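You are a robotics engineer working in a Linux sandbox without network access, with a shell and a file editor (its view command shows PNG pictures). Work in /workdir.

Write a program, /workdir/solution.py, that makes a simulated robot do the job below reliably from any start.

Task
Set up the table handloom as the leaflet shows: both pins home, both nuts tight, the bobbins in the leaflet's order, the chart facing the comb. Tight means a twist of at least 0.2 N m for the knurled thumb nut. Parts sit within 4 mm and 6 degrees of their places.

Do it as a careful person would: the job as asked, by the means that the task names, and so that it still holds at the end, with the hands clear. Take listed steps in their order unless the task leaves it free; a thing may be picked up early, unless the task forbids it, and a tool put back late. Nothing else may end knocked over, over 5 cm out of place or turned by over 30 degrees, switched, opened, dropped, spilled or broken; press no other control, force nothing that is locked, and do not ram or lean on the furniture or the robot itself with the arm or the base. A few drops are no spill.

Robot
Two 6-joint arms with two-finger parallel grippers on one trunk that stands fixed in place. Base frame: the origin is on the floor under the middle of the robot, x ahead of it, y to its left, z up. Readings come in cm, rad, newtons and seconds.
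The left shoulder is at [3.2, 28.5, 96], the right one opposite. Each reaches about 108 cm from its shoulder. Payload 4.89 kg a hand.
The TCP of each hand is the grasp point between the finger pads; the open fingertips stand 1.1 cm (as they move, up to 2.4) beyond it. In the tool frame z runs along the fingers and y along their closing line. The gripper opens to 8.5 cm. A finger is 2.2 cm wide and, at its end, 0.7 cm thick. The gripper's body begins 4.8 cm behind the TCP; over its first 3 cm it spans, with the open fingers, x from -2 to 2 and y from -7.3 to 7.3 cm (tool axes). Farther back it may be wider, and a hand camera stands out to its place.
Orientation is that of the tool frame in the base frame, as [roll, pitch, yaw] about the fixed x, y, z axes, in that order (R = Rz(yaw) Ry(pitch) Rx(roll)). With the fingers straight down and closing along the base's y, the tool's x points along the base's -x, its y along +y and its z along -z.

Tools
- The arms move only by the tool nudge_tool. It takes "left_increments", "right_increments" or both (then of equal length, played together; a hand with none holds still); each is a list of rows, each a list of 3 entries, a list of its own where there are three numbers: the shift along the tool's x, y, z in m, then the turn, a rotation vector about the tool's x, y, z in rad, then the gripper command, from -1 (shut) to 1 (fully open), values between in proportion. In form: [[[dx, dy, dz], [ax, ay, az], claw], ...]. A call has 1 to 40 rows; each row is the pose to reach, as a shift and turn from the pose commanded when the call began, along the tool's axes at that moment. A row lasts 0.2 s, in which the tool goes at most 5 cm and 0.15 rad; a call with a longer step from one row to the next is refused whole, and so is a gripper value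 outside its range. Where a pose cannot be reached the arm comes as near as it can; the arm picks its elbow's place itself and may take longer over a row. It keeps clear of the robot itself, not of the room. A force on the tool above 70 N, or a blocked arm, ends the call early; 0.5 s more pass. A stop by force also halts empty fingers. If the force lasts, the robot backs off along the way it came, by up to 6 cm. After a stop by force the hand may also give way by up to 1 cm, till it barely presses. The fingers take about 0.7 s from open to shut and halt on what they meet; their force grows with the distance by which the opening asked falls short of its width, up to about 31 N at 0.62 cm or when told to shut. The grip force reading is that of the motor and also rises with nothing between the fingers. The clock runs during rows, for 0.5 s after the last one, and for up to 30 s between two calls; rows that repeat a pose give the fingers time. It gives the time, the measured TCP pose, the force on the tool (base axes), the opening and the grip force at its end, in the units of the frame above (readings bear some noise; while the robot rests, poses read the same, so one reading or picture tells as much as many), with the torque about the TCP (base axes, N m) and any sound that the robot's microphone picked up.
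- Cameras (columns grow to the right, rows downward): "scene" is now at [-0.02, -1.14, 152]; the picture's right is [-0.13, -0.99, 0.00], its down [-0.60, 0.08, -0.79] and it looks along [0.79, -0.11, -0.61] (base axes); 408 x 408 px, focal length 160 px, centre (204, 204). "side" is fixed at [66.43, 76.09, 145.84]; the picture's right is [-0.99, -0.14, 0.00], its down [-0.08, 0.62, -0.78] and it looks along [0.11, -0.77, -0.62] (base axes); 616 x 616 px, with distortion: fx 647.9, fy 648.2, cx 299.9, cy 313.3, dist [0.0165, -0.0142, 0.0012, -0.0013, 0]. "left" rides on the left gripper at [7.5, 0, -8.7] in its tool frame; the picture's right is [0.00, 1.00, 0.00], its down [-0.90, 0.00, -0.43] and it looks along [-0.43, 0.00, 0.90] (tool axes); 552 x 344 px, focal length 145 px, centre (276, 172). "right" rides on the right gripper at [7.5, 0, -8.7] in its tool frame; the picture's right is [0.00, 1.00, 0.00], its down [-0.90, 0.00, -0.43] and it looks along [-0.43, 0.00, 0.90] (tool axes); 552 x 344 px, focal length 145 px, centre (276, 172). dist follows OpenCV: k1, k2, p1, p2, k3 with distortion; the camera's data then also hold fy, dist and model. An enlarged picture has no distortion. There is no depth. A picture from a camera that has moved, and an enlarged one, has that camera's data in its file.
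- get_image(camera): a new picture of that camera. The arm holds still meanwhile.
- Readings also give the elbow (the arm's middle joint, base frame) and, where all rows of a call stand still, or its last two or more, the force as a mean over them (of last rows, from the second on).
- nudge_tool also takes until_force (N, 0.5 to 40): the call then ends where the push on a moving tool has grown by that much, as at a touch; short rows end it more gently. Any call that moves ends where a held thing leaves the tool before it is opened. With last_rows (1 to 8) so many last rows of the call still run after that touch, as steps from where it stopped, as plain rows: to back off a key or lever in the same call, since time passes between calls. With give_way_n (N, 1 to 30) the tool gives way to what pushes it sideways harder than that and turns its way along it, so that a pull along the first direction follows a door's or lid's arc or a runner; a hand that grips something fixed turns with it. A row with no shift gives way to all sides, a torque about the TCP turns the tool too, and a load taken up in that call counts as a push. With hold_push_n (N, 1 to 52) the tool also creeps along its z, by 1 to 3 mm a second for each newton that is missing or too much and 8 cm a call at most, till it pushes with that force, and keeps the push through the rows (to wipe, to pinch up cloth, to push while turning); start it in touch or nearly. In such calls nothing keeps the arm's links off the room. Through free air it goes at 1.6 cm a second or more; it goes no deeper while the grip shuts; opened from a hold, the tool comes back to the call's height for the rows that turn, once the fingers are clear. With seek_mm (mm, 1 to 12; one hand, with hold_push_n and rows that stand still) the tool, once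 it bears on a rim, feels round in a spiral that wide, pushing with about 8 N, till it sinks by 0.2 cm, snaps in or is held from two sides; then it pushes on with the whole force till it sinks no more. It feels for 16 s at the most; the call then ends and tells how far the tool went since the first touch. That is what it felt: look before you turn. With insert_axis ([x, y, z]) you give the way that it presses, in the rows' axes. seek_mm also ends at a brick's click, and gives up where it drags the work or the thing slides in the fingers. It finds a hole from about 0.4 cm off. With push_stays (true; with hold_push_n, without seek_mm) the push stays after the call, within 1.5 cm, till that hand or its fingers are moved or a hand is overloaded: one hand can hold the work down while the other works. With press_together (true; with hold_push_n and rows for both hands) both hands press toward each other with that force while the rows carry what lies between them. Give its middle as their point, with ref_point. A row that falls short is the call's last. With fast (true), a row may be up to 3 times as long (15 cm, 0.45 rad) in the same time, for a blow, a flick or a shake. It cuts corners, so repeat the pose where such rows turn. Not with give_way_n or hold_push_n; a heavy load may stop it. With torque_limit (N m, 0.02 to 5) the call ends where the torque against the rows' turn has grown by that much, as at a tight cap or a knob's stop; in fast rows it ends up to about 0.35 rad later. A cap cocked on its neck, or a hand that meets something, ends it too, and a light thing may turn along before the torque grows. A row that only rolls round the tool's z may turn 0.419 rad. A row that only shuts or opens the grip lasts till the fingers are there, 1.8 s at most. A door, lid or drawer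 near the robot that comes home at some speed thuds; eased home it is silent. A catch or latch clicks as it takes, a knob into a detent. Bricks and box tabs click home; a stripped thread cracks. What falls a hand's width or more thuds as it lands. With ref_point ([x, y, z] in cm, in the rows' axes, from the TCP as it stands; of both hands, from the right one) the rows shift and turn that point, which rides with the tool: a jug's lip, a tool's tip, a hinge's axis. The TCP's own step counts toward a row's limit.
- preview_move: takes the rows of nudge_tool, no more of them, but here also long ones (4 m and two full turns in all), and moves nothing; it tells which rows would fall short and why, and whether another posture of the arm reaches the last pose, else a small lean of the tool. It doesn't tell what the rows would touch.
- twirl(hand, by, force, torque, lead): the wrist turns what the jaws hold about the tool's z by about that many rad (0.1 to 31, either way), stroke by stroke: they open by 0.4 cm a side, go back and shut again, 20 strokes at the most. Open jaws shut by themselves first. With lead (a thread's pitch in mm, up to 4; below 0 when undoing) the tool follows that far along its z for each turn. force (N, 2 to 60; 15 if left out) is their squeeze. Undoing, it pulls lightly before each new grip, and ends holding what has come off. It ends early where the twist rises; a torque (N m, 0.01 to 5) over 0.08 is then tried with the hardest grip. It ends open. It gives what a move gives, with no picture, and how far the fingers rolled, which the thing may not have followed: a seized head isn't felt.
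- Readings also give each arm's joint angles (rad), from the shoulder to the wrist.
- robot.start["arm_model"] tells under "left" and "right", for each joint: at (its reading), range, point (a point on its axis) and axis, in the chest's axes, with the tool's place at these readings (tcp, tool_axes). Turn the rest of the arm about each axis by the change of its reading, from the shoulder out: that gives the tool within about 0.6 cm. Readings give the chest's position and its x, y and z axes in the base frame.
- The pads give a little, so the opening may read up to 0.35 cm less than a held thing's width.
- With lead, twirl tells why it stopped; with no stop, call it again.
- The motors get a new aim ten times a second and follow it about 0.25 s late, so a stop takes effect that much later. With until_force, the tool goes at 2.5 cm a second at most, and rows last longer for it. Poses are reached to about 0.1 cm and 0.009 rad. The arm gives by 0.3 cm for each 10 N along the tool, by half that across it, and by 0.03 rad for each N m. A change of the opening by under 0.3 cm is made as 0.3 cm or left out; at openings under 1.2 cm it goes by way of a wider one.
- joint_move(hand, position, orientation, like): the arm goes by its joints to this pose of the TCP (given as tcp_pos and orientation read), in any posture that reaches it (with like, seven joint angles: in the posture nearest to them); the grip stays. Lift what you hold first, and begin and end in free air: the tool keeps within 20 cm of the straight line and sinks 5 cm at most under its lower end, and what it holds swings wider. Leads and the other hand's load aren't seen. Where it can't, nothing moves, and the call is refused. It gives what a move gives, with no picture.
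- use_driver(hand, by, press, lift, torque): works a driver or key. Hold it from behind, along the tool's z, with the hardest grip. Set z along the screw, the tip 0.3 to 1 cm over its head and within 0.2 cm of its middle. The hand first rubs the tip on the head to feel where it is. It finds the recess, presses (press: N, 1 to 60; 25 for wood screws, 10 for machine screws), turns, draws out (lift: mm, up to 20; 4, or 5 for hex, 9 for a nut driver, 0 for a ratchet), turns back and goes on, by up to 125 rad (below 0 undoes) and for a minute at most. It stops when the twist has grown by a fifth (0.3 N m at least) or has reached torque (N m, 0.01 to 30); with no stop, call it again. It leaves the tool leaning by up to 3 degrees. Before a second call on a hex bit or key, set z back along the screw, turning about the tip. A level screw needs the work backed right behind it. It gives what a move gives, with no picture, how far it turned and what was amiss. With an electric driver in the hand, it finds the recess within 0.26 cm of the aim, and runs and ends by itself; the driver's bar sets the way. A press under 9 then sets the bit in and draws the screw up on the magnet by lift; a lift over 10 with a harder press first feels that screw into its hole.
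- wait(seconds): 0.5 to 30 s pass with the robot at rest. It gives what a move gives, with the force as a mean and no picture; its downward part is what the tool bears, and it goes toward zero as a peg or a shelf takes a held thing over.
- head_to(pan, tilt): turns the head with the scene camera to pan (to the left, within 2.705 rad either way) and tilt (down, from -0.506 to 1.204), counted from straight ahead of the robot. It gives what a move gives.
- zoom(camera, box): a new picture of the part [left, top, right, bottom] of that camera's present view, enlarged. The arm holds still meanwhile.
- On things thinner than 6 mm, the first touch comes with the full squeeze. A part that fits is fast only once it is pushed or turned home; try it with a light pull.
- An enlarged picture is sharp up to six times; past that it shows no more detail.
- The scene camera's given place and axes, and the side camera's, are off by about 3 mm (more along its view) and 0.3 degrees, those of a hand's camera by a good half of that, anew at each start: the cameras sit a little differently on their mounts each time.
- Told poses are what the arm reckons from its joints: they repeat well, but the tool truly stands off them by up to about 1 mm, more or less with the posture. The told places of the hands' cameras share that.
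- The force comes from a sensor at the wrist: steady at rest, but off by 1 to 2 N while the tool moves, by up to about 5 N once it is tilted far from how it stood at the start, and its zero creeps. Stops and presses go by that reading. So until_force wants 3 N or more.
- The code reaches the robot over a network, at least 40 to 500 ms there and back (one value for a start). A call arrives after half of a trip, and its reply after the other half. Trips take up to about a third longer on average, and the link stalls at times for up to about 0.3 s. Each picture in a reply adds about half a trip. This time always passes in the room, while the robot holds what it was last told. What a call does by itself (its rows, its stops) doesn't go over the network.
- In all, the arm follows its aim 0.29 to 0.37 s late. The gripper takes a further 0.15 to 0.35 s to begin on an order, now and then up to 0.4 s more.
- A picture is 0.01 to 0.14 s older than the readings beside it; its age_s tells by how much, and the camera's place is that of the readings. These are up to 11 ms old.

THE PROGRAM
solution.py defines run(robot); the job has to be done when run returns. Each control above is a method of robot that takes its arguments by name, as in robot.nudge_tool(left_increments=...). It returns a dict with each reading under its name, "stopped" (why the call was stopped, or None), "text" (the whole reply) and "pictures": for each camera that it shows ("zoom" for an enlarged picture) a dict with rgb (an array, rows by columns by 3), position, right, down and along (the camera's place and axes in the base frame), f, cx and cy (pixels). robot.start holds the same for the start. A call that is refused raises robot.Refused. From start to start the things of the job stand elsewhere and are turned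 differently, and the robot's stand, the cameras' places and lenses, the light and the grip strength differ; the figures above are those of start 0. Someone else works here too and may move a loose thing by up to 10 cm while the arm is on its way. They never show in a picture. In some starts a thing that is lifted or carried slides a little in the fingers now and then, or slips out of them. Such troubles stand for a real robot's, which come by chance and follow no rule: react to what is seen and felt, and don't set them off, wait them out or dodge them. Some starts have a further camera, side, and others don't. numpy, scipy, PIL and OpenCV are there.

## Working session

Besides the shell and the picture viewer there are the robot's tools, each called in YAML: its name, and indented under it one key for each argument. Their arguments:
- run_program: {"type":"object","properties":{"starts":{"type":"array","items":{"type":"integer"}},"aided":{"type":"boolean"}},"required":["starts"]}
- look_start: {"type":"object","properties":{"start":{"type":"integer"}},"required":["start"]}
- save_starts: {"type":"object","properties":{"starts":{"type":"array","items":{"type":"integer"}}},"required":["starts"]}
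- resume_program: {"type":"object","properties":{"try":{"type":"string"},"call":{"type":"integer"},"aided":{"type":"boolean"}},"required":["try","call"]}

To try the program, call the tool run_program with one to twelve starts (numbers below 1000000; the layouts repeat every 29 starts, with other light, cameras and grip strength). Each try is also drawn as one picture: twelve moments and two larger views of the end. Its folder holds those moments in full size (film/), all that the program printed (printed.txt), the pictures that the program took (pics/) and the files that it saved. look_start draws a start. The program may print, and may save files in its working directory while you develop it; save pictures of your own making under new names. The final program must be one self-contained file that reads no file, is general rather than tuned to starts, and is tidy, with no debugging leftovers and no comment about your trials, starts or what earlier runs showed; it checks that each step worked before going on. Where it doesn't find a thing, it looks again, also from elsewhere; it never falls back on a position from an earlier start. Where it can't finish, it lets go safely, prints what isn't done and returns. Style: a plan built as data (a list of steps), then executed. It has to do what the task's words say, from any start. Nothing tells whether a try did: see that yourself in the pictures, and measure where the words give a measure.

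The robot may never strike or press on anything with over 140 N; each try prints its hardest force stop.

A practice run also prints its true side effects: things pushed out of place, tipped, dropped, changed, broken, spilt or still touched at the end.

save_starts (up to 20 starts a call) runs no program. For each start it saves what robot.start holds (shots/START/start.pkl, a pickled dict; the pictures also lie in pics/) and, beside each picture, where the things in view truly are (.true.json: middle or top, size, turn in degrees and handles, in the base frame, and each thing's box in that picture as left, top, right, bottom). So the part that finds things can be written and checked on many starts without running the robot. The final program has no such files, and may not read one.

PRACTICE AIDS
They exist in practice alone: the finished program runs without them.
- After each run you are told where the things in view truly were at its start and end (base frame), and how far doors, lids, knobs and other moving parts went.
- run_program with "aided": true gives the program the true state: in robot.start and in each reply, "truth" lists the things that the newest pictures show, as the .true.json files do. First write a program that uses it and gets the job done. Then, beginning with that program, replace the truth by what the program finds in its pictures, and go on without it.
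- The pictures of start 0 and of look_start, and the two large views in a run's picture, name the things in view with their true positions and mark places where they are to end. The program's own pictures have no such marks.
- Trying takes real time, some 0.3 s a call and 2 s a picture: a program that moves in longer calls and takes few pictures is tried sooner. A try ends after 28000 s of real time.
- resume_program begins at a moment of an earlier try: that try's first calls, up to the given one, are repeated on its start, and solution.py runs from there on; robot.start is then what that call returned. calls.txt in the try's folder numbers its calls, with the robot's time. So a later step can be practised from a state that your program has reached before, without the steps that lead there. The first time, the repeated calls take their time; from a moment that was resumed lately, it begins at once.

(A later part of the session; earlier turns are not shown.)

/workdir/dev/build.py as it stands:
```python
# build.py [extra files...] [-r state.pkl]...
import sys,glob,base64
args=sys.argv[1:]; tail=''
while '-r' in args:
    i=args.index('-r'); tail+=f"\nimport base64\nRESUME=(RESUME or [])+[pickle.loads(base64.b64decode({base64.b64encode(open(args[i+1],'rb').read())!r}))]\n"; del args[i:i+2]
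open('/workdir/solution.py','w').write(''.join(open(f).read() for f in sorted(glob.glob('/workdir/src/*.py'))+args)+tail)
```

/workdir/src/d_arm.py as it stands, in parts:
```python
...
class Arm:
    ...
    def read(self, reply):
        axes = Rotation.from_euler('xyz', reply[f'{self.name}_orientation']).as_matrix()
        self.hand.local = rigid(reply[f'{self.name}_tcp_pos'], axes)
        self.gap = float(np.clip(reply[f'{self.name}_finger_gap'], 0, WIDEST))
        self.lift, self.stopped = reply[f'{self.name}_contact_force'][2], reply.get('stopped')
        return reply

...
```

```bash
cd /workdir && cat src/g_handling.py
```

```text
# ---------------------------------------------------------------- taking, regrasping and leaving parts

HEAVIEST, ELBOW_ROOM = 3.0, 5.0


def resting(bench, part, opening=OPENING):
    return Stop(bench, part, part.pose, part.way_in, opening)


def tallness(part, pose):
    return np.ptp(carry(pose, part.shape.skin)[:, 2])


def holds(arms, grips):
    return list(itertools.product(arms, grips))


def let_go(arm, opening=OPENING):
    """Opens the fingers and draws the hand back; the part is then taken to stay where it is."""
    part, arm.load = arm.load, None
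    if part:
        part.put(part.pose, astray(part.kind))
    arm.set_gap(max(arm.gap, arm.grasp) + opening)
    arm.move([arm.pose @ BACK_OFF, stand_off(arm, arm.pose)], pace=1.5)


def close_in(bench, arm, grip, source):
    """Looks at the part from near by, then shuts the fingers on it; gives its pose between them."""
    part, expected = source.part, source.part.pose
    hold = inverse(source.pose) @ source.best(arm, grip)[1] @ grip.pose
    bench.tried.append(expected @ hold)
    if arm.gap > grip.width + source.opening + 1:
        arm.set_gap(grip.width + source.opening)
    bench.travel(arm, stand_off(arm, expected @ hold))
    arm.set_gap(grip.width + source.opening)
    views = bench.look(arm, [extent(part, 1.5)])
    adjust([part], [part], views, bench.things)
    if part.support < DOUBTFUL or misplacement(part.kind, part.pose, expected) > 1.5:
        raise Trouble(f'the {part.name} is not where it was')
    if turn_right_way(bench, part, views):
        part.elusive = False
        raise Trouble(f'the {part.name} lies the other way round')
    tool, arm.grasp, arm.tare = part.pose @ hold, grip.width, arm.lift
    arm.move([tool @ BACK_OFF])
    arm.move([tool @ shift(z=grip.press)], pace=0.5, until_force=5)
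    if gap_between(arm.pose, tool)[0] > 0.3 + grip.press:
        arm.move([tool @ BACK_OFF, stand_off(arm, tool)], pace=1.5)
        raise Trouble(f'the fingers met something on the way to the {part.name}')
    miss = to_twist(inverse(arm.pose) @ tool) * (1, 0, 1, 0, 1, 0)
    arm.set_gap(0)
    if abs(arm.gap - grip.width) > 0.35 or arm.gap < 0.4 * grip.width:
        let_go(arm)
        raise Trouble(f'the fingers missed the {part.name}')
    return arm.pose @ from_twist(miss) @ inverse(grip.pose)


def take_over(arm, part, pose):
    part.put(pose, ROLLED if part.kind is COMB else IN_HAND, arm.hand, carry(inverse(pose) @ arm.pose, 1.5 * Z))
    arm.load, arm.grasp = part, arm.gap


def find_in_hand(bench, arm, views, thorough=False):
    """Fits the held part anew, for it may have slid down between the fingers or, after a knock, tipped there."""
    part, pinch = arm.load, arm.pose @ shift(z=1.5)
    before, spread = part.pose, np.maximum(SLID, ROLLED if part.kind is COMB else IN_HAND)
    pads = carry(arm.pose, [(x, 0, fingertip(arm.gap) - z) for x in (-1, 0, 1) for z in (0.1, 1, 2, 3)])
    adjust([part], [part], views, bench.things)
    thorough = thorough or part.support < CERTAIN
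    found = [(part.support + 0.04, part.support, part.pose)]
    tips = (-12, -6, 0, 6, 12) if thorough and part.shape.reach > 3 else [0]
    for drop, tip in itertools.product(np.arange(-0.7 * thorough, 3.6, 0.7), tips):
        pose = pinch @ shift(*-drop * pinch[2, :3] * (1, 0, 1)) @ turn(Y, tip) @ inverse(pinch) @ before
        if part.shape.clearance(carry(inverse(pose), pads)).min() < 0.1:
            part.put(pose, spread, arm.hand, part.pivot)
            adjust([part], [part], views, bench.things, (0.4, 0.2, 0.08, 0.04))
            found.append((part.support, part.support, part.pose))
    _, part.support, pose = max(found, key=lambda entry: entry[0])
    take_over(arm, part, pose)


def pick(bench, arm, grip, source):
    """Takes the part and lifts it clear: farther if it has slid, and not at all if it is stuck or the grip fails."""
    part = source.part
    bench.park(bench.other(arm))
    take_over(arm, part, close_in(bench, arm, grip, source))
    tool, part.origin, part.elusive = arm.pose, part.pose, False
    arm.move([shift(*offset) @ tool for offset in source.way[::-1]], pace=1.0, rest=2)
    stuck = arm.tare - arm.lift > HEAVIEST
    if stuck or arm.gap < arm.grasp - 0.4:
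        arm.move([shift(*offset) @ tool for offset in [*source.way[1:], 0 * Z]], pace=0.5, until_force=10 if stuck else 4)
        let_go(arm)
        part.put(part.origin, astray(part.kind))
        raise Trouble(f'the {part.name} ' + ('is stuck' if stuck else 'slid through the fingers'))
    bench.tried.pop()
    if tallness(part, part.pose) > 3:
        region, expected = np.vstack([extent(part, 1), extent(part, 1) - 2.5 * Z]), part.middle
        find_in_hand(bench, arm, bench.look(arm, [region]) + bench.watch(arm, region))
        if (sag := expected[2] - part.middle[2]) > 0.4:
            arm.move([shift(z=sag) @ arm.pose], pace=1.0)


def table_area(bench):
    """The half planes that bound the stretch of table on which the base, the trays and the leaflet stand."""
    return ConvexHull(np.vstack([extent(thing, 0)[:, :2] for thing in bench.things if thing.kind in FIXTURES])).equations


def room_for(bench, part, pose, enough):
    others = [(thing.shape, thing.pose) for thing in bench.things if part not in thing.chain()]
    return bench.room([(part.shape, pose)], others, enough)


def distance_between(bench, part, other, pose):
    """How far, up to the elbow room, the other thing would be from the part in this pose."""
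    return bench.room([(part.shape, part.pose)], [(other.shape, pose)], ELBOW_ROOM)


def has_room(bench, part, pose, margin):
    """Whether the part would stand well on the table in this pose, and clear of all else."""
    foot = carry(pose, part.shape.skin)[:, :2]
    return (np.c_[foot, np.ones(len(foot))] @ table_area(bench).T).max() < 0.5 and room_for(bench, part, pose, margin) >= margin


def fits_in_tray(bench, part, pose):
    """Whether the part would lie on the floor of the small parts' tray in this pose, and clear of all else."""
    def is_within(tray):
        foot = carry(inverse(tray.pose) @ pose, part.shape.skin)[:, :2]
        return (foot > tray.shape.low[:2] + 1.5).all() and (foot < tray.shape.high[:2] - 1.5).all()

    return any(map(is_within, bench.all(HOLDER))) and room_for(bench, part, shift(z=1.05) @ pose, 1) >= 1


def steady_rests(kind):
    return kind.rests[1:] if kind in (COMB, CHART) else kind.rests


def free_spots(bench, part, rests):
    """Stops at which the part can be laid on the table or in the tray, those near the middle first."""
    places = sorted(itertools.product(range(58, 104, 3), range(-36, 37, 3)), key=lambda at: math.dist(at, (70, 0)))
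    for (x, y), pose in itertools.product(places, ways_to_lie(part.kind, rests, range(0, 360, 45), 1.0)):
        pose = shift(x, y, TABLE_TOP) @ pose
        if fits_in_tray(bench, part, shift(z=TRAY_FLOOR) @ pose):
            yield Stop(bench, part, shift(z=TRAY_FLOOR) @ pose)
        elif has_room(bench, part, pose, 2.0):
            yield Stop(bench, part, pose)


def stages(bench, part):
    """Roomy spots by way of which a part that lies awkwardly can be righted, the better way up first."""
    for rest in steady_rests(part.kind)[:2]:
        if spots := list(itertools.islice(free_spots(bench, part, [rest]), 30)):
            yield max(spots, key=lambda spot: round(room_for(bench, part, shift(z=1.1) @ spot.pose, 5), 1))


def take_up(bench, part, goal=None):
    """Picks the part up, if any grip gets at it: best so that it can go on to the goal, or else be laid a better way up.

    Gives the hold if that serves at the goal."""
    sources, part.elusive = [resting(bench, part, opening) for opening in (OPENING, SNUG)], True
    for onward in itertools.chain([goal] if goal else [], stages(bench, part), [None]):
        for source in sources:
            if hold := best_hold(holds(bench.arms, part.kind.grips), [source, onward] if onward else [source]):
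                pick(bench, *hold, source)
                return hold if onward is goal else None
    return None


def dabs(bench, part):
    """Tugs that are no more than the shut fingertips, pressed on the middle of a part."""
    found = []
    for yaw, lean in itertools.product(range(-90, 91, 30), (0, 25)):
        tool = shift(*part.middle) @ tool_axes(yaw, lean) @ shift(z=-6)
        for _ in range(6):
            tool = tool @ shift(z=bench.room([(hand_shape(0), tool)], [(part.shape, part.pose)], 3) - 0.15)
        found.append(Grip(inverse(part.pose) @ tool, 0.0, lean / 25, 0.4))
    return found


def slide(bench, part, pose, pressed=False):
    """Draws a part to a pose near by, pinched or pressed; tells whether a hand could get at it to do so."""
    tugs, opening = (dabs(bench, part), 0) if pressed else (part.kind.tugs, OPENING)
    source, end = (Stop(bench, part, at, (), opening) for at in (part.pose, pose))
    if hold := best_hold(holds(bench.arms, tugs), [source, end]):
        arm, feel = hold[0], {'hold_push_n': 5} if pressed else {'until_force': 15}
        bench.park(bench.other(arm))
        close_in(bench, *hold, source)
        arm.move([pose @ inverse(part.pose) @ arm.pose], pace=0.5, **feel)
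        part.put(pose, STANDING if part.kind is BASE else ON_TABLE)
        let_go(arm, opening)
        adjust([part], [part], bench.look(arm, [extent(part, 0.5)]), bench.things, COARSE)
        if part.support < SURE:
            raise Trouble(f'the {part.name} did not follow')
    return bool(hold)


def is_in_reach(bench, part, pose, **options):
    return best_hold(holds(bench.arms, part.kind.grips), [Stop(bench, part, pose, **options)]) is not None


def slides_from(bench, part, pose):
    """The poses to which a part can be drawn straight along the table, the near and roomy ones first."""
    def is_clear(end):
        return (carry(end, part.shape.skin)[:, 0].min() > TABLE_LOW[0] + 3
                and all(room_for(bench, part, blend(pose, end, share), 0) > least for share in (0.15, 0.3, 0.6, 1)))

    least = room_for(bench, part, pose, 0) - 0.1
    for reaches in ((2.5, 4), (7,)):
        ends = [shift(*carry(spin, reach * X)) @ pose for reach in reaches for spin in spins(Z, 15)]
        yield from sorted(filter(is_clear, ends), key=lambda end: -room_for(bench, part, shift(z=1) @ end, 2))[:10]


def work_free(bench, part, pressed=False):
    """Slides a part away from what it lies against: to where the fingers get at it, or else half way there."""
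    ends = list(slides_from(bench, part, part.pose)) if pressed or part.kind.tugs else []
    direct = (end for end in ends if is_in_reach(bench, part, end))
    halfway = (end for end in ends[::-1]
               if any(is_in_reach(bench, part, onward) for onward in itertools.islice(slides_from(bench, part, end), 2)))
    return any(slide(bench, part, end, pressed) for end in itertools.islice(itertools.chain(direct, halfway), 4))


def set_down(bench, arm, spot):
    """Lowers the held part at a stop till it bears and lets it go, unless it is caught on the way; tells which."""
    part, pose = arm.load, spot.best(arm, arm.grip)[1]
    tool = pose @ arm.grip.pose
    bench.park(bench.other(arm))
    bench.travel(arm, shift(*spot.way[0]) @ tool)
    arm.move([shift(*offset) @ tool for offset in [*spot.way[1:], -0.15 * Z]], pace=0.5, until_force=4)
    if gap_between(arm.pose, tool)[0] > 0.8:
        arm.move([shift(*spot.way[0]) @ tool], pace=1.0)
        return False
    let_go(arm)
    part.put(pose, astray(part.kind))
    part.way_in = spot.way
    return True


def lay_down(bench, arm, goal=None, back=False, away_from=None):
    """Puts the held part on a free spot or back (that first, if so told), where it can be taken on to the goal, if any."""
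    def is_reached(spot):
        is_apart = not away_from or distance_between(bench, away_from, part, spot.pose) >= ELBOW_ROOM
        return is_apart and spot.best(arm, arm.grip)[0] < math.inf

    def serves(spot):
        return not goal or best_hold(holds(bench.arms, part.kind.grips), [goal, spot])

    part = arm.load
    origin = filter(is_reached, [Stop(bench, part, part.origin, part.way_in)])
    others = itertools.islice(free_spots(bench, part, steady_rests(part.kind)), 300)
    others = itertools.islice(filter(is_reached, others), 40)
    spots = filter(serves, itertools.chain(origin, others) if back else itertools.chain(others, origin))
    return any(set_down(bench, arm, spot) for spot in itertools.islice(spots, 3))


def tip_out(bench, arm):
    """Lets go of a part that the hand cannot set down squarely, aslant and just over a free spot, to find its own rest."""
    part = arm.load
    slants = [turn(X, roll) @ tool_axes(lean=lean) @ part.local for roll in (-25, 25) for lean in range(-45, 46, 15)]
    slants = sorted((slant for slant in slants if tallness(part, slant) < 9), key=functools.partial(tallness, part))
    spots = (Stop(bench, part, shift(z=1) @ spot.pose)
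             for slant in slants[:4] for spot in itertools.islice(free_spots(bench, part, [slant]), 100))
    spots = (spot for spot in spots if spot.pose[0, 3] < 88 and spot.best(arm, arm.grip)[0] < 2.5)
    if any(set_down(bench, arm, spot) for spot in itertools.islice(spots, 3)):
        bench.lose(part)


def hand_over(bench, giver, goal):
    """Passes the held part to the other hand, if that can take it in a grip that serves at the goal."""
    part, taker = giver.load, bench.other(giver)
    bench.travel(giver, overlook(giver, 1))
    for lean, yaw, roll in itertools.product((60, 90, 30), (-60, -90), (0, 90, -90, 180)):
        tool = shift(64, 0, TABLE_TOP + 26) @ tool_axes(yaw * giver.side, lean) @ turn(Z, roll)
        if giver.posture(tool) and giver.posture(stand_off(giver, tool)) and bench.route(giver, tool, 1.8):
            offer = Stop(bench, part, tool @ part.local, (), blockers=giver.limbs(tool) + giver.limbs(tool, giver.gap + OPENING))
            if hold := best_hold(holds([taker], part.kind.grips), [goal, offer]):
                bench.travel(giver, tool)
                part.put(part.pose, SLID, giver.hand, part.pivot)
                pose = close_in(bench, *hold, offer)
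                giver.load = None
                take_over(taker, part, pose)
                let_go(giver)
                return hold
    return None


def make_room(bench, part):
    """Lays aside the nearest of the loose parts round this one, if it is they that keep the fingers off."""
    def distance(other):
        return distance_between(bench, part, other, other.pose)

    loose = [other for kind in (BOBBIN, NUT, PIN, BEAM, ROD, RAIL) for other in bench.spare(kind) if other is not part]
    neighbours = sorted((other for other in loose if distance(other) < ELBOW_ROOM), key=distance)
    if neighbours and is_in_reach(bench, part, part.pose, way=part.way_in, opening=SNUG, ignored=neighbours):
        for other in neighbours:
            take_up(bench, other)
            if arm := bench.holder(other):
                if lay_down(bench, arm, away_from=part):
                    return True
                free_hands(bench)
    return False


def free_hands(bench, keep=None):
    for arm in bench.arms:
        if arm.load not in (None, keep) and not lay_down(bench, arm, back=True):
            raise Trouble(f'there is no room to lay the {arm.load.name} down')


def regrasp(bench, arm, goal):
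    """Lays the held part down or hands it over, for a better grip; gives the new hold if there is one."""
    if lay_down(bench, arm, goal):
        return None
    if hold := hand_over(bench, arm, goal):
        return hold
    if any(lay_down(bench, arm, onward) for onward in stages(bench, arm.load)):
        return None
    name = arm.load.name
    tip_out(bench, arm)
    raise Trouble(f'the {name} lay too awkwardly for a good grip')


def fetch(bench, part, goal):
    """Gets the part into a hand that can take it to the goal; gives that hand and the pose that the part will have."""
    free_hands(bench, part)
    for _ in range(12):
        if not (arm := bench.holder(part)):
            hold = take_up(bench, part, goal)
            if not (bench.holder(part) or work_free(bench, part) or make_room(bench, part) or work_free(bench, part, True)):
                raise Trouble(f'no grip gets at the {part.name}')
        elif goal.best(arm, arm.grip)[0] < math.inf:
            hold = (arm, arm.grip)
        else:
            hold = regrasp(bench, arm, goal)
        if hold:
            return hold[0], goal.best(*hold)[1]
    raise Trouble(f'no grip takes the {part.name} to its seat')
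```

```bash
cd /workdir && cat src/h_seats.py src/i_plan.py
```

```text
# ---------------------------------------------------------------- putting parts into their seats
# A seat is set by marks on the parts that bear it; its way lists the offsets by which the part comes in.

Seat = namedtuple('Seat', 'name kind marks way peg', defaults=[None])
Fit = namedtuple('Fit', 'merit support pose')
SIDES = {'left': -POST_X, 'right': POST_X}
IN_PLACE = 0.3
THREAD_HEIGHT, THREAD_LEAD, STROKE, TIGHT = 0.63, 1.0, 1.8, 0.3


def seat_pose(bench, seat):
    """Where the part belongs, by the places of the parts that bear it."""
    marks = np.array([carry(bench.loom[host].pose, point) for host, point in seat.marks])
    axes = rigid(axes=bench.base.pose[:3, :3])
    if len(marks) > 1:
        axes = swing(axes[:3, 0], marks[1] - marks[0]) @ axes
    return shift(*marks.mean(0)) @ axes


def seat_stop(bench, seat, part):
    way = carry(rigid(axes=bench.base.pose[:3, :3]), seat.way)
    return Stop(bench, part, seat_pose(bench, seat), way, (2 if seat.kind is CHART else 1) * OPENING, seat.kind is NUT)


def sight_seat(bench, arm, seat, part, regions):
    """Fits the part and the parts that bear it to new pictures from both hands and the head; gives the views."""
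    free = list(dict.fromkeys([bench.base, part] + [bench.loom[host] for host, _ in seat.marks]))
    watched = bench.watch(arm, np.vstack(regions + [extent(part, 1), extent(bench.base, 0)]))
    views = bench.look(arm, regions) + watched
    seen = list(dict.fromkeys(free + list(bench.loom.values())))
    adjust(free + [view.mount for view in watched], seen, views, bench.things)
    if bench.base.support < SURE:
        adjust([bench.base], list(bench.loom.values()), views, bench.things, WIDE)
        adjust(free + [view.mount for view in watched], seen, views, bench.things)
    if bench.base.support < DOUBTFUL:
        raise Trouble('the base is not where it was')
    return views


def line_up(bench, arm, seat, twin, doubt):
    """Brings the held part over its seat and gives the tool pose in which it is home."""
    part = arm.load

    def home():
        return seat_pose(bench, seat) @ twin @ inverse(part.local)

    hover = shift(*seat_stop(bench, seat, part).way[0])
    bench.travel(arm, hover @ home())
    for _ in range(4):
        marks = [carry(bench.loom[host].pose, point) for host, point in seat.marks]
        views = sight_seat(bench, arm, seat, part, [around([mark, carry(hover, mark)], 2.5) for mark in marks])
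        find_in_hand(bench, arm, views, doubt)
        if part.support < DOUBTFUL or part.kind is CHART and turn_right_way(bench, part, views):
            break
        doubt = False
        if misplacement(part.kind, part.pose, hover @ seat_pose(bench, seat) @ twin) < 0.45:
            return home()
        arm.move([shift(z=0.5) @ hover @ home(), hover @ home()], pace=1.0)
    raise Trouble(f'the {seat.name} could not be lined up')


def insert(bench, arm, seat, twin):
    """Feels the held part down into its seat and eases off; where it meets something, lifts it and lines it up again.

    If it comes down on the rim of its seat once more, it feels round there for the opening."""
    def shortfall():
        return (arm.pose[:3, 3] - home[:3, 3]) @ outward

    slack, beyond = (THREAD_HEIGHT + 0.2, 0) if seat.kind is NUT else (IN_PLACE, 0.12)
    for attempt, force in enumerate((5, 5, 8) if seat.kind is NUT else (9, 12, 15)):
        home = line_up(bench, arm, seat, twin, attempt > 0)
        way = seat_stop(bench, seat, arm.load).way
        outward = unit(way[-1])
        arm.move([shift(*offset) @ home for offset in [*way[1:], -beyond * outward]], pace=0.5, until_force=force)
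        if attempt and seat.kind not in (BEAM, ROD, NUT) and abs(shortfall() - way[-1] @ outward + 0.2) < 0.6:
            arm.seek(-outward)
            arm.move([shift(*-(shortfall() + beyond) * outward) @ arm.pose], pace=0.5, until_force=force)
        if (short := shortfall()) < slack:
            if seat.kind in (COMB, CHART):
                arm.move([shift(z=0.15) @ arm.pose])
            return
        arm.move([shift(*offset) @ home for offset in way[::-1] if offset @ outward > short - 0.1] or [arm.pose], pace=1.0)
    raise Trouble(f'the {seat.name} does not go in')


def push_home(bench, arm, seat, twin):
    """Pushes the held pin in by stages and looks after each, for the light base slides where the pin meets something.

    Near home the fingers take the pin afresh, so that it does not bind in its holes."""
    def shortfall():
        return -(inverse(seat_pose(bench, seat)) @ pin.pose)[1, 3]

    def push_to(aim):
        arm.move([shift(*(shortfall() - aim) * bench.base.pose[:3, 1]) @ arm.pose], pace=0.5, until_force=15)

    pin = arm.load
    arm.move([shift(*-(PIN_SHANK + 0.3) * bench.base.pose[:3, 1]) @ line_up(bench, arm, seat, twin, False)], pace=0.5)
    for aim in (PIN_SHANK - 1.5, 0.8, -0.3, -0.3, -0.3):
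        if aim < 0:
            arm.set_gap(arm.grasp + SNUG)
            arm.set_gap(0)
        push_to(aim)
        sight_seat(bench, arm, seat, pin, [extent(pin, 2)])
        if shortfall() < 0.12:
            return
        if shortfall() > max(aim + 1, 2.5):
            push_to(PIN_SHANK + 1.2)
            raise Trouble(f'the {seat.name} does not go in')


def is_seated(bench, seat, part, views, benefit=0.04):
    """Fits the part in its seat, short of it, leaning there and anywhere near; tells whether it fits best in the seat.

    The seat has the benefit of the doubt, the more so against the loose fit, which may slide along the line of sight."""
    def fit(pose, handicap, spread=ON_LOOM):
        part.put(pose, spread, pivot=np.zeros(3) if spread is ON_LOOM else None)
        adjust([part], [part], views, bench.things, (0.15, 0.1, 0.06, 0.04))
        return Fit(part.support - handicap, part.support, part.pose)

    screwed_on = seat.kind is NUT and f'{seat.name} tight' not in bench.achieved
    home, outward = seat_pose(bench, seat) @ shift(z=THREAD_HEIGHT * screwed_on), unit(seat_stop(bench, seat, part).way[-1])
    loose = fit(part.pose, benefit + 0.1, astray(part.kind))
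    is_near = np.linalg.norm(part.middle - carry(home, part.shape.middle)) < IN_PLACE and seat.kind is not PIN
    right, wrong = [fit(home, 0)], [fit(shift(*reach * outward) @ home, benefit) for reach in (0.5, 1.0, 1.6)]
    if seat.kind in (COMB, CHART):
        (right if seat.kind is CHART else wrong).extend(fit(home @ turn(X, lean), benefit) for lean in (-5, 5))
    if seat.kind is CHART:
        wrong += [fit(pose, benefit, ASTRAY) for pose in askew(home)]
    (right if is_near else wrong).append(loose._replace(pose=right[0].pose) if is_near else loose)
    best = max(right + wrong, key=lambda each: each.merit)
    part.support, part.elusive = best.support, best.support < (PRINT_SURE - benefit if seat.kind is CHART else SURE)
    if not part.elusive and any(each is best for each in right):
        part.put(best.pose, ON_LOOM, bench.base, np.zeros(3))
        bench.loom[seat.name] = part
    else:
        part.put(best.pose, astray(part.kind))
        bench.loom.pop(seat.name, None)
    return seat.name in bench.loom


def has_fallen_in(bench, seat):
    """Whether a part that got away has ended up in this seat."""
    for part in bench.spare(seat.kind) if seat.peg is None else bobbin_for(bench, seat.peg):
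        if not bench.holder(part) and misplacement(part.kind, part.pose, seat_pose(bench, seat)) < 1:
            for arm in bench.arms:
                bench.park(arm)
            part.way_in = seat_stop(bench, seat, part).way
            return is_seated(bench, seat, part, sight_seat(bench, bench.arms[0], seat, part, [extent(part, 2)]), 0.0)
    return False


def part_for(bench, seat):
    """Of the parts that suit the seat: one in a hand, else the nearest that needs no second grip, else the nearest."""
    def is_handy(part):
        return bench.holder(part) or best_hold(holds(bench.arms, part.kind.grips), [seat_stop(bench, seat, part), resting(bench, part)])

    parts = bench.spare(seat.kind) if seat.peg is None else bobbin_for(bench, seat.peg)
    if not parts:
        raise Trouble(f'the {seat.name} is nowhere to be seen')
    parts.sort(key=lambda part: 0 if bench.holder(part) else np.linalg.norm(part.middle - seat_pose(bench, seat)[:3, 3]))
    return next(filter(is_handy, parts), parts[0]) if len(parts) > 1 else parts[0]


def install(seat, bench):
    """Takes a part to its seat and leaves it there; the chart, should it tip in its slot, is pinched upright again."""
    def check():
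        if not is_seated(bench, seat, part, sight_seat(bench, arm, seat, part, [extent(part, 2)])):
            raise Trouble(f'the {seat.name} is not in its seat')

    if has_fallen_in(bench, seat):
        return
    bench.achieved.discard(f'{seat.name} tight')
    part = part_for(bench, seat)
    goal = seat_stop(bench, seat, part)
    part.goal = goal.pose
    arm, pose = fetch(bench, part, goal)
    bench.park(bench.other(arm))
    (push_home if seat.kind is PIN else insert)(bench, arm, seat, inverse(goal.pose) @ pose)
    tool, part.way_in = arm.pose, goal.way
    if seat.kind is NUT:
        part.put(part.pose, LEVEL)
        arm.load = None
        arm.twirl(1.0, TIGHT, THREAD_LEAD)
        arm.move([arm.pose @ BACK_OFF], pace=1.5)
    else:
        let_go(arm, goal.opening)
    check()
    for _ in range(4):
        if seat.kind is CHART and angle_between(part.pose[:3, 2], Z) > 3:
            arm.move([tool @ BACK_OFF, tool], pace=0.5, until_force=5)
            arm.set_gap(0)
            let_go(arm, goal.opening)
            check()


def tighten(seat, bench):
    """Screws a nut down in short strokes that keep the fingers off the pegs, till it twice holds against the twist."""
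    free_hands(bench)
    nut = bench.loom[seat.name]
    stop = seat_stop(bench, seat, nut)
    if not (hold := best_hold(holds(bench.arms, NUT.grips), [stop])):
        raise Trouble(f'no hand gets at the {seat.name}')
    (arm, grip), stalls = hold, 0
    twin = inverse(stop.pose) @ stop.best(*hold)[1]
    bench.park(bench.other(arm))
    bench.travel(arm, shift(z=THREAD_HEIGHT) @ stop.pose @ twin @ grip.pose @ BACK_OFF)
    arm.set_gap(grip.width + 1.2)
    sight_seat(bench, arm, seat, nut, [extent(nut, 2)])
    home = seat_pose(bench, seat) @ twin @ grip.pose
    height = (inverse(seat_pose(bench, seat)) @ nut.pose)[2, 3]
    arm.move([shift(z=height) @ home], pace=0.5, until_force=5)
    for _ in range(40):
        arm.move([shift(z=max(height, 0.1)) @ home @ turn(Z, -SWEEP)])
        rolled = arm.twirl(STROKE, TIGHT, THREAD_LEAD)
        height -= rolled * THREAD_LEAD / (20 * math.pi)
        stalls = stalls + 1 if 'twist' in (arm.stopped or '') else 0
        if stalls >= 2 and rolled < 0.2:
            break
    arm.move([home @ BACK_OFF], pace=1.5)
    nut.put(seat_pose(bench, seat) @ shift(z=max(height, 0)), ON_LOOM, bench.base, np.zeros(3))
    if stalls < 2:
        raise Trouble(f'the {seat.name} does not tighten')
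    if height > IN_PLACE:
        raise Trouble(f'the {seat.name} sticks above the head rail')
    bench.achieved.add(f'{seat.name} tight')


def studs_in_reach(bench, pose):
    """Whether a plumb hand will get at both nuts with the base in this pose."""
    def reaches(arm, x):
        nut = pose @ shift(x, 0, PLATE_TOP + POST_LENGTH + RAIL_THICKNESS + THREAD_HEIGHT)
        posture = arm.posture(nut @ NUT.grips[0].pose @ BACK_OFF)
        return posture and posture.elbow > 0.36

    return all(any(reaches(arm, x) for arm in bench.arms) for x in SIDES.values())


def draw_base_near(bench):
    """Slides the base by the least that brings both nuts within reach."""
    free_hands(bench)
    base = bench.base
    moves = sorted(itertools.product(np.arange(0, -12, -0.5), np.arange(-3, 3.1, 0.5), range(-12, 13, 3)),
                   key=lambda move: math.hypot(move[0], move[1], 0.3 * move[2]))
    for x, y, yaw in moves:
        pose = shift(x, y) @ base.pose @ turn(Z, yaw)
        if (studs_in_reach(bench, shift(x=1.0) @ pose)
                and all(has_room(bench, base, blend(base.pose, pose, share), 0.7 * share) for share in (1, 0.5))
                and slide(bench, base, pose)):
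            return
    raise Trouble('the base cannot be brought within reach')


# ---------------------------------------------------------------- the plan

def on_uprights(y, z):
    return [(f'{side} upright', (0, y, z)) for side in SIDES]


def from_above(depth, clearance=3.6):
    return [(0, 0, depth + clearance), (0, 0, depth + 0.3)]


def over_hook(side):
    return [(0, 2.2 * side, 3.0), (0, 0.6 * side, 2.2), (0, 0.25 * side, 1.7), (0, 0.05 * side, 0.6)]


FRAME = [
    *(Seat(f'{side} upright', UPRIGHT, [('base', (x, 0, PLATE_TOP))], from_above(SOCKET_TOP - PLATE_TOP))
      for side, x in SIDES.items()),
    *(Seat(f'{side} pin', PIN, [('base', (x, -SOCKET_FACE, PIN_Z))], [(0, -PIN_SHANK - 1.2, 0), (0, -PIN_SHANK - 0.3, 0)])
      for side, x in SIDES.items()),
    Seat('comb', COMB, [('base', (0, COMB_Y, PLATE_TOP))], from_above(SLOT_TOP - PLATE_TOP)),
    Seat('chart', CHART, [('base', (0, CHART_Y, PLATE_TOP))], from_above(SLOT_TOP - PLATE_TOP)),
    Seat('lower beam', BEAM, on_uprights(-HOOK_Y, HOOK_SEATS[0] + 0.5),
         [(0, -2.8, 4.2), (0, -2.0, 3.0), (0, -0.8, 2.2), (0, -0.25, 1.8), (0, -0.05, 0.6)]),
    Seat('front rod', ROD, on_uprights(-HOOK_Y, HOOK_SEATS[1] + 0.5),
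         [(0, -2.6, 2.6), (0, -0.8, 2.1), (0, -0.25, 1.7), (0, -0.05, 0.6)]),
    Seat('back rod', ROD, on_uprights(HOOK_Y, HOOK_SEATS[1] + 0.5), over_hook(1)),
    Seat('upper beam', BEAM, on_uprights(-HOOK_Y, HOOK_SEATS[2] + 0.5), over_hook(-1)),
    Seat('head rail', RAIL, on_uprights(0, POST_LENGTH), from_above(STUD_LENGTH, 1.6)),
]
NUTS = [Seat(f'{side} nut', NUT, [(f'{side} upright', (0, 0, POST_LENGTH + RAIL_THICKNESS))], [(0, 0, 2.6), (0, 0, 1.4)])
        for side in SIDES]
BOBBINS = [Seat(f'bobbin {peg + 1}', BOBBIN, [('head rail', (x, 0, RAIL_THICKNESS))], from_above(PEG_LENGTH, 2.2), peg)
           for peg, x in enumerate(PEG_XS)][::-1]


def inspect(bench):
    """With the hands clear, looks whether every part is still in its seat."""
    for arm in bench.arms:
        bench.park(arm)
    region, parts = np.vstack([extent(part, 1) for part in bench.loom.values()]), list(bench.loom.values())
    cameras = [arm.camera for arm in bench.arms] + [bench.head]
    views = [View(camera.picture(region), Body(camera.mount.pose, HAND_CAMERA), bench.limbs()) for camera in cameras]
    adjust(parts + [view.mount for view in views], parts, views, bench.things)
    if bench.base.support < DOUBTFUL:
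        raise Trouble('the base is not where it was')
    for seat in FRAME + NUTS + BOBBINS:
        part = bench.loom[seat.name]
        is_suspect = seat.kind in (COMB, CHART) or part.shown > 0.5 and part.support < FAIR
        if is_suspect and not is_seated(bench, seat, part, views, 0.1):
            raise Trouble(f'the {seat.name} no longer sits as it should')
    bench.achieved.add('inspected')


Step = namedtuple('Step', 'name act is_done')


def achieving(name, act, mark):
    return Step(name, act, lambda bench: mark in bench.achieved)


def installing(seat):
    return Step(f'put the {seat.name} in place', functools.partial(install, seat), lambda bench: seat.name in bench.loom)


def tightening(seat):
    return achieving(f'tighten the {seat.name}', functools.partial(tighten, seat), f'{seat.name} tight')


def is_near_enough(bench):
    return 'base' in bench.loom and ('right nut tight' in bench.achieved or studs_in_reach(bench, bench.base.pose))


PLAN = [
    achieving('calibrate the cameras', calibrate, 'calibrated'),
    achieving('find the parts and read the leaflet', take_stock, 'surveyed'),
    Step('stand the base within reach', draw_base_near, is_near_enough),
    *map(installing, FRAME),
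    *(step(seat) for seat in NUTS for step in (installing, tightening)),
    *map(installing, BOBBINS),
    achieving('inspect the loom', inspect, 'inspected'),
]
PATIENCE = 6


def undone(bench):
    return [step for step in PLAN if not step.is_done(bench)]


def give_up(bench):
    """Lays down what the hands hold and takes them clear."""
    for arm in bench.arms:
        try:
            if arm.has_dropped:
                arm.load = None
            if arm.load and not lay_down(bench, arm, back=True):
                arm.move([shift(z=TABLE_TOP - arm.pose[2, 3]) @ arm.pose], pace=0.5, until_force=4)
                let_go(arm)
            bench.travel(arm, shift(62, 30 * arm.side, TABLE_TOP + 34) @ tool_axes())
        except Exception as trouble:
            print(f'clearing the {arm.name} hand: {trouble}')


def run(robot):
    """Does the first step of the plan that is not done, again and again; after a trouble it takes stock anew."""
    bench, setbacks = Bench(robot), Counter()
    while (steps := undone(bench)) and setbacks[steps[0].name] < PATIENCE:
        try:
            steps[0].act(bench)
        except Exception as trouble:
            print(f'{steps[0].name}: {trouble}')
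            setbacks[steps[0].name] += 1
            bench.achieved.discard('surveyed')
    if steps:
        give_up(bench)
        print('not done:', '; '.join(step.name for step in steps if step is not PLAN[1] or len(bench.loom) < 2))
    else:
        print('the loom is set up')
```

```bash
cd /workdir && python3 dev/build.py && cat dev/s9.py dev/dry.py | head -120; (time OMP_NUM_THREADS=1 timeout 400 python3 dev/s9.py 043_start438/36) 2>&1 | tail -20
```

```text
exec(open('/workdir/dev/sv.py').read())
from multiprocessing import Pool
def job(a):
    r,c=a.split('/'); c=int(c)
    try:
        b=state(r,c); b.achieved.add('aligned'); CANDS.clear()
        for t in b.things:
            if t.colour is not None and len(np.ravel(t.colour))!=3: t.colour=None
        for arm in b.arms:
            if arm.has_dropped:
                arm.load.put(arm.load.pose, ASTRAY); b.lose(arm.load); arm.load=None
        ov=overviews(r,c,b); out=f'== {a} {len(ov)} overviews'
        for views in ov:
            t0=time.process_time(); check_stock(b,views); find_fixtures(b,views); before=list(b.things); m=missing(b); find_parts(b,views)
            new=[t for t in b.things if t not in before]
            out+=f'\n  {time.process_time()-t0:.0f}s sought {m} left {missing(b)} '+' '.join(f'\n   + {t.name} s{t.support:.2f}/{t.shown:.1f} {t.middle.round(1)} tilt{angle_between(t.pose[:3,2],Z):.0f} {t.colour} {depths(b,t)}' for t in new)
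            if new: cv2.imwrite(f'/workdir/v/s9_{r[-3:]}_{c}.jpg',np.vstack(crop(b,views,new,size=200))[...,::-1])
            if not missing(b): break
        return out+''.join(rejected(b,.45)[:4])
    except Exception: return a+traceback.format_exc()
with Pool(2) as p:
    for o in p.imap(job,sys.argv[1:]): print(o,flush=True)
exec(open('/workdir/dev/base.py').read())
from fake import Fake
import warnings; warnings.simplefilter('ignore')
os.chdir('/tmp'); LAY=layouts()
class V: mount=None
Bench.look=Bench.watch=lambda *a,**k:[V]
def adjust(free,seen,*a,**k):
    for t in seen: t.support=0.8; t.shown=1
def is_seated(bench,seat,part,views,*a):
    part.support=.8; part.put(seat_pose(bench,seat)@shift(z=THREAD_HEIGHT*(seat.kind is NUT and f'{seat.name} tight' not in bench.achieved)),ON_LOOM,bench.base,np.zeros(3)); bench.loom[seat.name]=part; return True
def turn_right_way(*a): return False
Camera.picture=lambda *a:None
View=lambda *a:V
Arm.move=_move
def seed(bench,s):
    items=LAY[s]; B,L=frames(items); R=B@shift(31.9,0,0)@turn(Z,2)
    def add(kind,pose): bench.things.append(Body(pose,ON_TABLE,kind.shape,kind.name,kind)); return bench.things[-1]
    bench.loom['base']=add(BASE,B); add(HOLDER,L); add(RACK,R); add(LEAFLET,B@shift(-12,19,0)@turn(Z,-8))
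    for x in(4.5,-8.5): add(UPRIGHT,L@shift(x,16.23,.6))
    for x in(8.5,-5): add(PIN,L@shift(x,-6.3,1.4)@turn(Z,90))
    add(COMB,L@shift(7.5,7.73,.6)); add(CHART,L@shift(-6.03,7.73,.6))
    for x in(-2.03,10.5): add(NUT,L@shift(x,13.74,.6))
    bench.wanted=np.random.rand(6,3)
    for x,c in zip((-11,-6.6,-2.2,2.2,6.6,11),(1,3,5,0,2,4)): add(BOBBIN,L@shift(x,0,.6)).colour=bench.wanted[c]
    for kind,name,xs in((RAIL,'rail',[-10]),(BEAM,'beam',[-5,0]),(ROD,'rod',[4.5,8.5])):
        got=[i for i in items if name in i[0]]
        for i in got: add(kind,shift(*i[1])@turn(Z,i[2])@turn(X,i[3] if kind is RAIL else 0)@shift(*-kind.shape.middle))
        for x in xs[::-1]+[13,17,21]:
            p=R@shift(x,0,1.6-kind.shape.low[2])@turn(Z,90)
            if len(bench.all(kind))<len(xs) and bench.room([(kind.shape,p)],[(t.shape,t.pose) for t in bench.things[4:]],1)>=1: add(kind,p)
    bench.achieved|={'calibrated'}
for name in('lay_down','hand_over','draw_base_near'):
    def wrap(f,name=name):
        def g(*a,**k):
            b=a[0].base.pose.copy(); r=f(*a,**k); print(' ',name,a[1].name if len(a)>1 else show(inverse(b)@a[0].base.pose),bool(r),end=';'); return r
        return g
    globals()[name]=wrap(globals()[name])
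PLAN[2]=PLAN[2]._replace(act=draw_base_near)
def dry(s):
    f=Fake(s); bench=Bench(f); seed(bench,s); f.width=lambda h:bench.arms[h=='right'].grasp
    for a in bench.arms: a.hand.local=shift(78,27*a.side,110)@tool_axes(0,10); f.r[a.name+'_tcp_pos']=a.pose[:3,3]; f.r[a.name+'_orientation']=Rotation.from_matrix(a.pose[:3,:3]).as_euler('xyz')
    bench.achieved.add('surveyed'); t0=time.process_time(); print('==',s,end=' ')
    for step in PLAN:
        if not step.is_done(bench):
            t=time.process_time()
            try: step.act(bench)
            except Trouble as e: print('TROUBLE',step.name,e); break
            if time.process_time()-t>8: print(' slow',step.name,round(time.process_time()-t),end=';')
    print(' robot',f.r['time_s'],'cpu',round(time.process_time()-t0),flush=True)
    return bench
if __name__=='__main__':
    for s in sys.argv[1:]: dry(int(s))
== 043_start438/36 0 overviews

real	0m0.769s
user	0m0.675s
sys	0m0.064s
```

```bash
cd /workdir && ls runs/043_start438 | head -30; grep -n "def overviews" -A14 dev/sv.py; head -c 1500 runs/043_start438/log.txt
```

```text
calls.txt
film
film.png
fit001.jpg
fit001.pkl
fit002.jpg
fit002.pkl
fit003.jpg
fit003.pkl
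fit004.jpg
fit004.pkl
fit005.jpg
fit006.jpg
fit007.jpg
log.txt
pics
printed.txt
solution.py
state_122.pkl
state_166.pkl
state_17.pkl
state_175.pkl
state_219.pkl
state_223.pkl
state_241.pkl
state_3.pkl
state_33.pkl
state_35.pkl
state_36.pkl
state_78.pkl
19:def overviews(run,call,bench):
20-    Zs=zooms(run); end=next_call(run,call); groups=[]
21-    for c in range(call+1,end+1):
22-        if c in Zs:
23-            d=json.load(open(Zs[c])); d['file']=Zs[c][:-4]+'png'
24-            if groups and math.dist(groups[-1][0]['position'],d['position'])<.1 and abs(groups[-1][0]['f']-d['f'])<1.5 and groups[-1][-1]['call']==c-1 and follows(groups[-1],d): groups[-1].append(d)
25-            else: groups.append([d])
26-            d['call']=c
27-    groups=[g for g in groups if len(g)>1]; out=[]
28-    for i in range(0,len(groups)-2,3):
29-        pics=[]
30-        for tiles in groups[i:i+3]:
31-            cols=sum(abs(t['cy']-tiles[0]['cy'])<5 for t in tiles); ims=[np.array(Image.open(t['file']).convert('RGB')) for t in tiles]
32-            pics.append(dict(tiles[0],rgb=joined([joined(ims[k:k+cols],1) for k in range(0,len(ims),cols)],0)))
33-        limbs=[l for a,p in zip(bench.arms,pics) for l in a.limbs(told_pose(p)@inverse(LENS))]
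== put the chart in place call 3 t366.5 cpu1
 > close_in t375.6 right
  fit1 chart 0.87/1.9 d[-0.03 -0.04  0.03][-0.3  0.9  0.3]
  t386.7 right -> [74.52 -3.42 77.54][179.9  -8.8 168.2] err[ 0.04  0.03 -0.04] F[0.0, 0.2, -0.1] gap8.5 
  weight chart 0.7
 > lay_down t391.4 right
 > hand_over t391.4 right
   at [74.55 -3.41 80.58][179.8  -8.8 168.3] [1.03 1.84 0.08 0.52] ['load/base 1.68', 'load/comb -0.48']
   at [ 70. -38. 110.][-180.   20. -155.] [ 1.61  2.05  0.21 -0.64] []
   at [74.55 -3.41 80.58][179.8  -8.8 168.3] [1.03 1.84 0.08 0.52] ['load/base 1.68', 'load/comb -0.48']
   at [ 70. -38. 110.][-180.   20. -155.] [ 1.61  2.05  0.21 -0.64] []
! back out right [74.55 -3.41 80.58][179.8  -8.8 168.3]
  t402.1 right -> [75.45 -3.62 86.51][179.8  -8.8 168.3] err[-0.04  0.04 -0.05] F[-0.9, 0.2, -0.7] gap7.99 
 > close_in t412.5 left
  fit2 chart 0.24/1.1 d[ 0.07  0.12 -0.08][-0.2  0.1  0.1]
put the chart in place: the chart is not where it was
== find the parts and read the leaflet call 17 t418.7 cpu13
  mounts [ 0.11 -0.14  0.06][ 0.2 -0.1 -0. ] [-0.04  0.03  0.25][-0.1 -0.1  0. ]
  stock base0.65/6.8 tray0.50/6.5 rack0.58/6.1 leaf0.74/5.6 upri0.71/7.5 upri0.73/6.4 nut0.80/6.2 nut0.81/5.1 bobb0.74/7.2 bobb0.71/7.4 bobb0.72/7.3 bobb0.75/7.1 pin0.62/5.6 head0.68/8.6 beam0.72/6.0 bobb0.71/5.8 pin0.71/5.8 rod0.72/6.8 bobb0.74/5.3 beam0.69/5.9 rod0.71/6.3 comb0.25/6.5 char0.24/1.1 missing []
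== put the chart in place call 33 t426.8 cpu15
 > lay_down t426.8 right
 > hand_over t426
```

```bash
cd /workdir && (OMP_NUM_THREADS=1 timeout 550 python3 dev/dry.py 0 1 2 3 4 5 6 7 > /tmp/dryA.txt 2>&1 & OMP_NUM_THREADS=1 timeout 550 python3 dev/dry.py 8 9 10 11 12 13 14 15 > /tmp/dryB.txt 2>&1; wait); cut -c1-260 /tmp/dryA.txt /tmp/dryB.txt
```

```text
== 0   lay_down left True; robot 1078.9 cpu 41
== 1   draw_base_near [-0.17 -2.49  0.  ][0. 0. 0.] False;  lay_down left True; robot 1087.9 cpu 42
== 2   draw_base_near [-0.97 -1.52  0.  ][0. 0. 3.] False;  lay_down left True; robot 1077.4 cpu 37
== 3   lay_down left True; robot 1062.6 cpu 40
== 4   draw_base_near [ 1.5 -2.   0. ][ 0.  0. -3.] False;  lay_down left True; robot 1079.1 cpu 36
== 5   lay_down left True; robot 1062.2 cpu 37
== 6   lay_down left True; robot 1079.2 cpu 40
== 7   lay_down right False;  hand_over right True; slow put the head rail in place 15; robot 1074.2 cpu 39
== 8   lay_down left True; robot 1055.6 cpu 29
== 9   draw_base_near [-1.13 -1.41  0.  ][0. 0. 3.] False;  lay_down left True; robot 1088.2 cpu 44
== 10   lay_down left True; robot 1077.4 cpu 41
== 11   lay_down left True; robot 1068.2 cpu 37
== 12   lay_down left True; robot 1068.7 cpu 34
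== 13 TROUBLE put the back rod in place the back rod is nowhere to be seen
 robot 236.6 cpu 9
== 14   lay_down left True; robot 1064.1 cpu 30
== 15   draw_base_near [-0.45 -1.02  0.  ][0. 0. 0.] False;  lay_down left True; robot 1084.0 cpu 40
```

```bash
cd /workdir && grep -n "^== \|slipped\|: the" runs/043_start438/log.txt | cut -c1-160 | head -40
```

```text
1:== put the chart in place call 3 t366.5 cpu1
16:put the chart in place: the chart is not where it was
17:== find the parts and read the leaflet call 17 t418.7 cpu13
20:== put the chart in place call 33 t426.8 cpu15
29:stopped in row 11 (right hand): the held thing left the tool; the commanded pose is now the measured one
30:  t447.3 right -> [ 64.   0. 100.][-180.   60. -120.] err[ 1.05 -7.53  2.02] F[-1.1, -0.2, 0.9] gap5.96 stopped in row 11 (right hand): the held thing left t
31:put the chart in place: the right hand did not arrive (stopped in row 11 (right hand): the held thing left the tool; the commanded pose is now the measured o
32:== find the parts and read the leaflet call 35 t447.3 cpu20
35:find the parts and read the leaflet: the chart slipped out of the fingers
36:== find the parts and read the leaflet call 36 t451.4 cpu21
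40:== put the chart in place call 78 t536.3 cpu2491
41:put the chart in place: the chart is nowhere to be seen
42:== find the parts and read the leaflet call 78 t536.3 cpu2491
45:== put the chart in place call 122 t663.3 cpu4796
46:put the chart in place: the chart is nowhere to be seen
47:== find the parts and read the leaflet call 122 t663.3 cpu4796
50:== put the chart in place call 166 t789.7 cpu6794
55:put the chart in place: the fingers missed the chart
56:== find the parts and read the leaflet call 175 t849.2 cpu6794
60:== put the chart in place call 219 t941.2 cpu8624
67:put the chart in place: the chart lies the other way round
68:== find the parts and read the leaflet call 223 t992.1 cpu8629
```

```bash
cd /workdir && (OMP_NUM_THREADS=1 timeout 550 python3 dev/dry.py 16 17 18 19 20 21 22 > /tmp/dryA.txt 2>&1 & OMP_NUM_THREADS=1 timeout 550 python3 dev/dry.py 23 24 25 26 27 28 > /tmp/dryB.txt 2>&1; wait); cut -c1-260 /tmp/dryA.txt /tmp/dryB.txt
```

```text
== 16   draw_base_near [-1.65 -5.13  0.  ][0. 0. 9.] False;  lay_down left True; robot 1090.3 cpu 37
== 17   lay_down left True; robot 1078.9 cpu 40
== 18   lay_down left True; robot 1056.2 cpu 33
== 19   draw_base_near [-0.  -1.5  0. ][0. 0. 3.] False;  lay_down left True; robot 1089.6 cpu 41
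== 20  slow put the back rod in place 15;  lay_down left True; robot 1080.6 cpu 46
== 21   draw_base_near [ 1.23 -6.46  0.  ][ 0.  0. 12.] False;  lay_down left True;  lay_down left True; robot 1112.8 cpu 39
== 22   lay_down left True; robot 1061.2 cpu 37
== 23   draw_base_near [ 1.74 -5.1   0.  ][ 0.  0. 12.] False;  lay_down left True;  lay_down left True;  lay_down left True; robot 1140.5 cpu 45
== 24  robot 1059.2 cpu 34
== 25   lay_down left True; robot 1068.1 cpu 38
== 26  robot 1058.8 cpu 32
== 27   lay_down left True; robot 1075.3 cpu 41
== 28   lay_down left True; robot 1065.1 cpu 35
```

```bash
cd /workdir && sed -n 1,18p dev/sv.py; sed -n 33,45p dev/sv.py; ls runs/043_start438/pics | sed -n '1,6p;100,104p'; ls runs/043_start438/pics | wc -l; sed -n '1,5p;34,42p' runs/043_start438/calls.txt | cut -c1-120
```

```text
# replay of stored surveys: overviews(run, call) -> bench, list of view triples
exec(open('/workdir/dev/base.py').read())
from fake import Fake
from PIL import Image
import warnings; warnings.simplefilter('ignore')
QUIET[0]=1
def zooms(run):
    calls=[l.split() for l in open(f'/workdir/runs/{run}/calls.txt') if l[:1].isdigit()]
    files=sorted(glob.glob(f'/workdir/runs/{run}/pics/*_zoom.json'),key=lambda f:int(os.path.basename(f).split('_')[0]))
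    zs=[int(c[0]) for c in calls if c[-1]=='zoom']; zs=zs[len(zs)-len(files):]
    return dict(zip(zs,files))
def stock_calls(run): return sorted(int(f.split('_')[-1][:-4]) for f in glob.glob(f'/workdir/runs/{run}/stock_*.jpg'))
def state(run,call):
    f=Fake(int(run.split('start')[1])%29); bench=Bench(f); restore(bench,pickle.load(open(f'/workdir/runs/{run}/state_{call}.pkl','rb')),poses=True); return bench
def next_call(run,call): return min(c for c in (int(f.split('_')[-1][:-4]) for f in glob.glob(f'/workdir/runs/{run}/state_*.pkl')) if c>call)
def follows(g,d):
    w,h=Image.open(d['file']).size
    return abs(g[-1]['cx']-d['cx']-w)<4 and abs(g[-1]['cy']-d['cy'])<4 or abs(g[0]['cx']-d['cx'])<4 and abs(g[-1]['cy']-d['cy']-h)<4
        limbs=[l for a,p in zip(bench.arms,pics) for l in a.limbs(told_pose(p)@inverse(LENS))]
        out.append([View(p,c.mount,limbs) for p,c in zip(pics,[a.camera for a in bench.arms]+[bench.head])])
    return out
def draw(bench,views,name,things=None,w=1700):
    things=things or bench.things
    cv2.imwrite(name,np.vstack([np.pad(i,((0,2),(0,max(0,w-i.shape[1])),(0,0)))[:,:w] for i in [overlay(v,[s for t in things for s in [Sighting(v,t,bench.things)] if len(s.points) and not s.match(0.08)]) for v in views]])[...,::-1],[cv2.IMWRITE_JPEG_QUALITY,85])
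def crop(bench,views,things,r=6,size=260):
    rows=[]
    for t in things:
        row=[]
        for v in views:
            s=Sighting(v,t,bench.things); 
            if len(s.points): s.match(0.08)
244_zoom.json
244_zoom.png
245_left.json
245_left.png
246_right.json
246_right.png
320_zoom.png
321_zoom.json
321_zoom.png
322_zoom.json
322_zoom.png
376
1 0.2 s zoom
2 3.5 s nudge_tool
3 3.9 s zoom
4 4.5 s zoom
5 7.8 s nudge_tool
34 69.1 s zoom
35 69.7 s zoom
36 72.8 s nudge_tool
37 73.2 s zoom
38 73.8 s zoom
39 74.3 s zoom
40 80.7 s nudge_tool
41 82.9 s nudge_tool
42 85.3 s nudge_tool
```

```bash
cd /workdir && grep -n " 451\.[0-9] s\| 536\.[0-9] s\| 366\.[0-9] s" runs/043_start438/calls.txt; python3 - <<'E'
import re
s=open('/workdir/dev/sv.py').read()
s=s.replace("return dict(zip(zs,files))","return dict(zip([z-int(os.environ.get('OFF',0)) for z in zs],files))")
open('/workdir/dev/sv.py','w').write(s)
E
```

```text
211:211 366.5 s zoom
247:247 451.4 s nudge_tool
275:275 536.3 s nudge_tool
276:276 536.7 s zoom
```

```bash
cd /workdir && (time OFF=211 OMP_NUM_THREADS=1 timeout 550 python3 dev/s9.py 043_start438/36) 2>&1 | tail -20 | cut -c1-250
```

```text
== 043_start438/36 3 overviews
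  62s sought ['chart'] left ['chart'] 
  22s sought ['chart'] left [] 
   + chart s0.74/5.7 [62.1 -6.1 75.2] tilt86 [ 0.11 -0.03  1.04] {}
     x chart m0.53 s0.63/5.3 [79.2 34.8 74.6] tilt90 [-0.02 -0.    1.08] {'tray': -0.23, 'nut': -0.21}
     x chart m0.52 s0.62/5.3 [ 64.7 -28.   75.2] tilt91 [-0.02  0.01  0.94] {'rack': -0.38}
     x chart m0.52 s0.62/5.1 [ 64.7 -28.   75.2] tilt90 [-0.02  0.01  0.94] {'rack': -0.43}
     x chart m0.46 s0.56/5.1 [ 85.8 -27.   75.3] tilt86 [-0.01  0.01  1.01] {'rack': -0.24}

real	1m14.047s
user	1m19.662s
sys	0m5.065s
```

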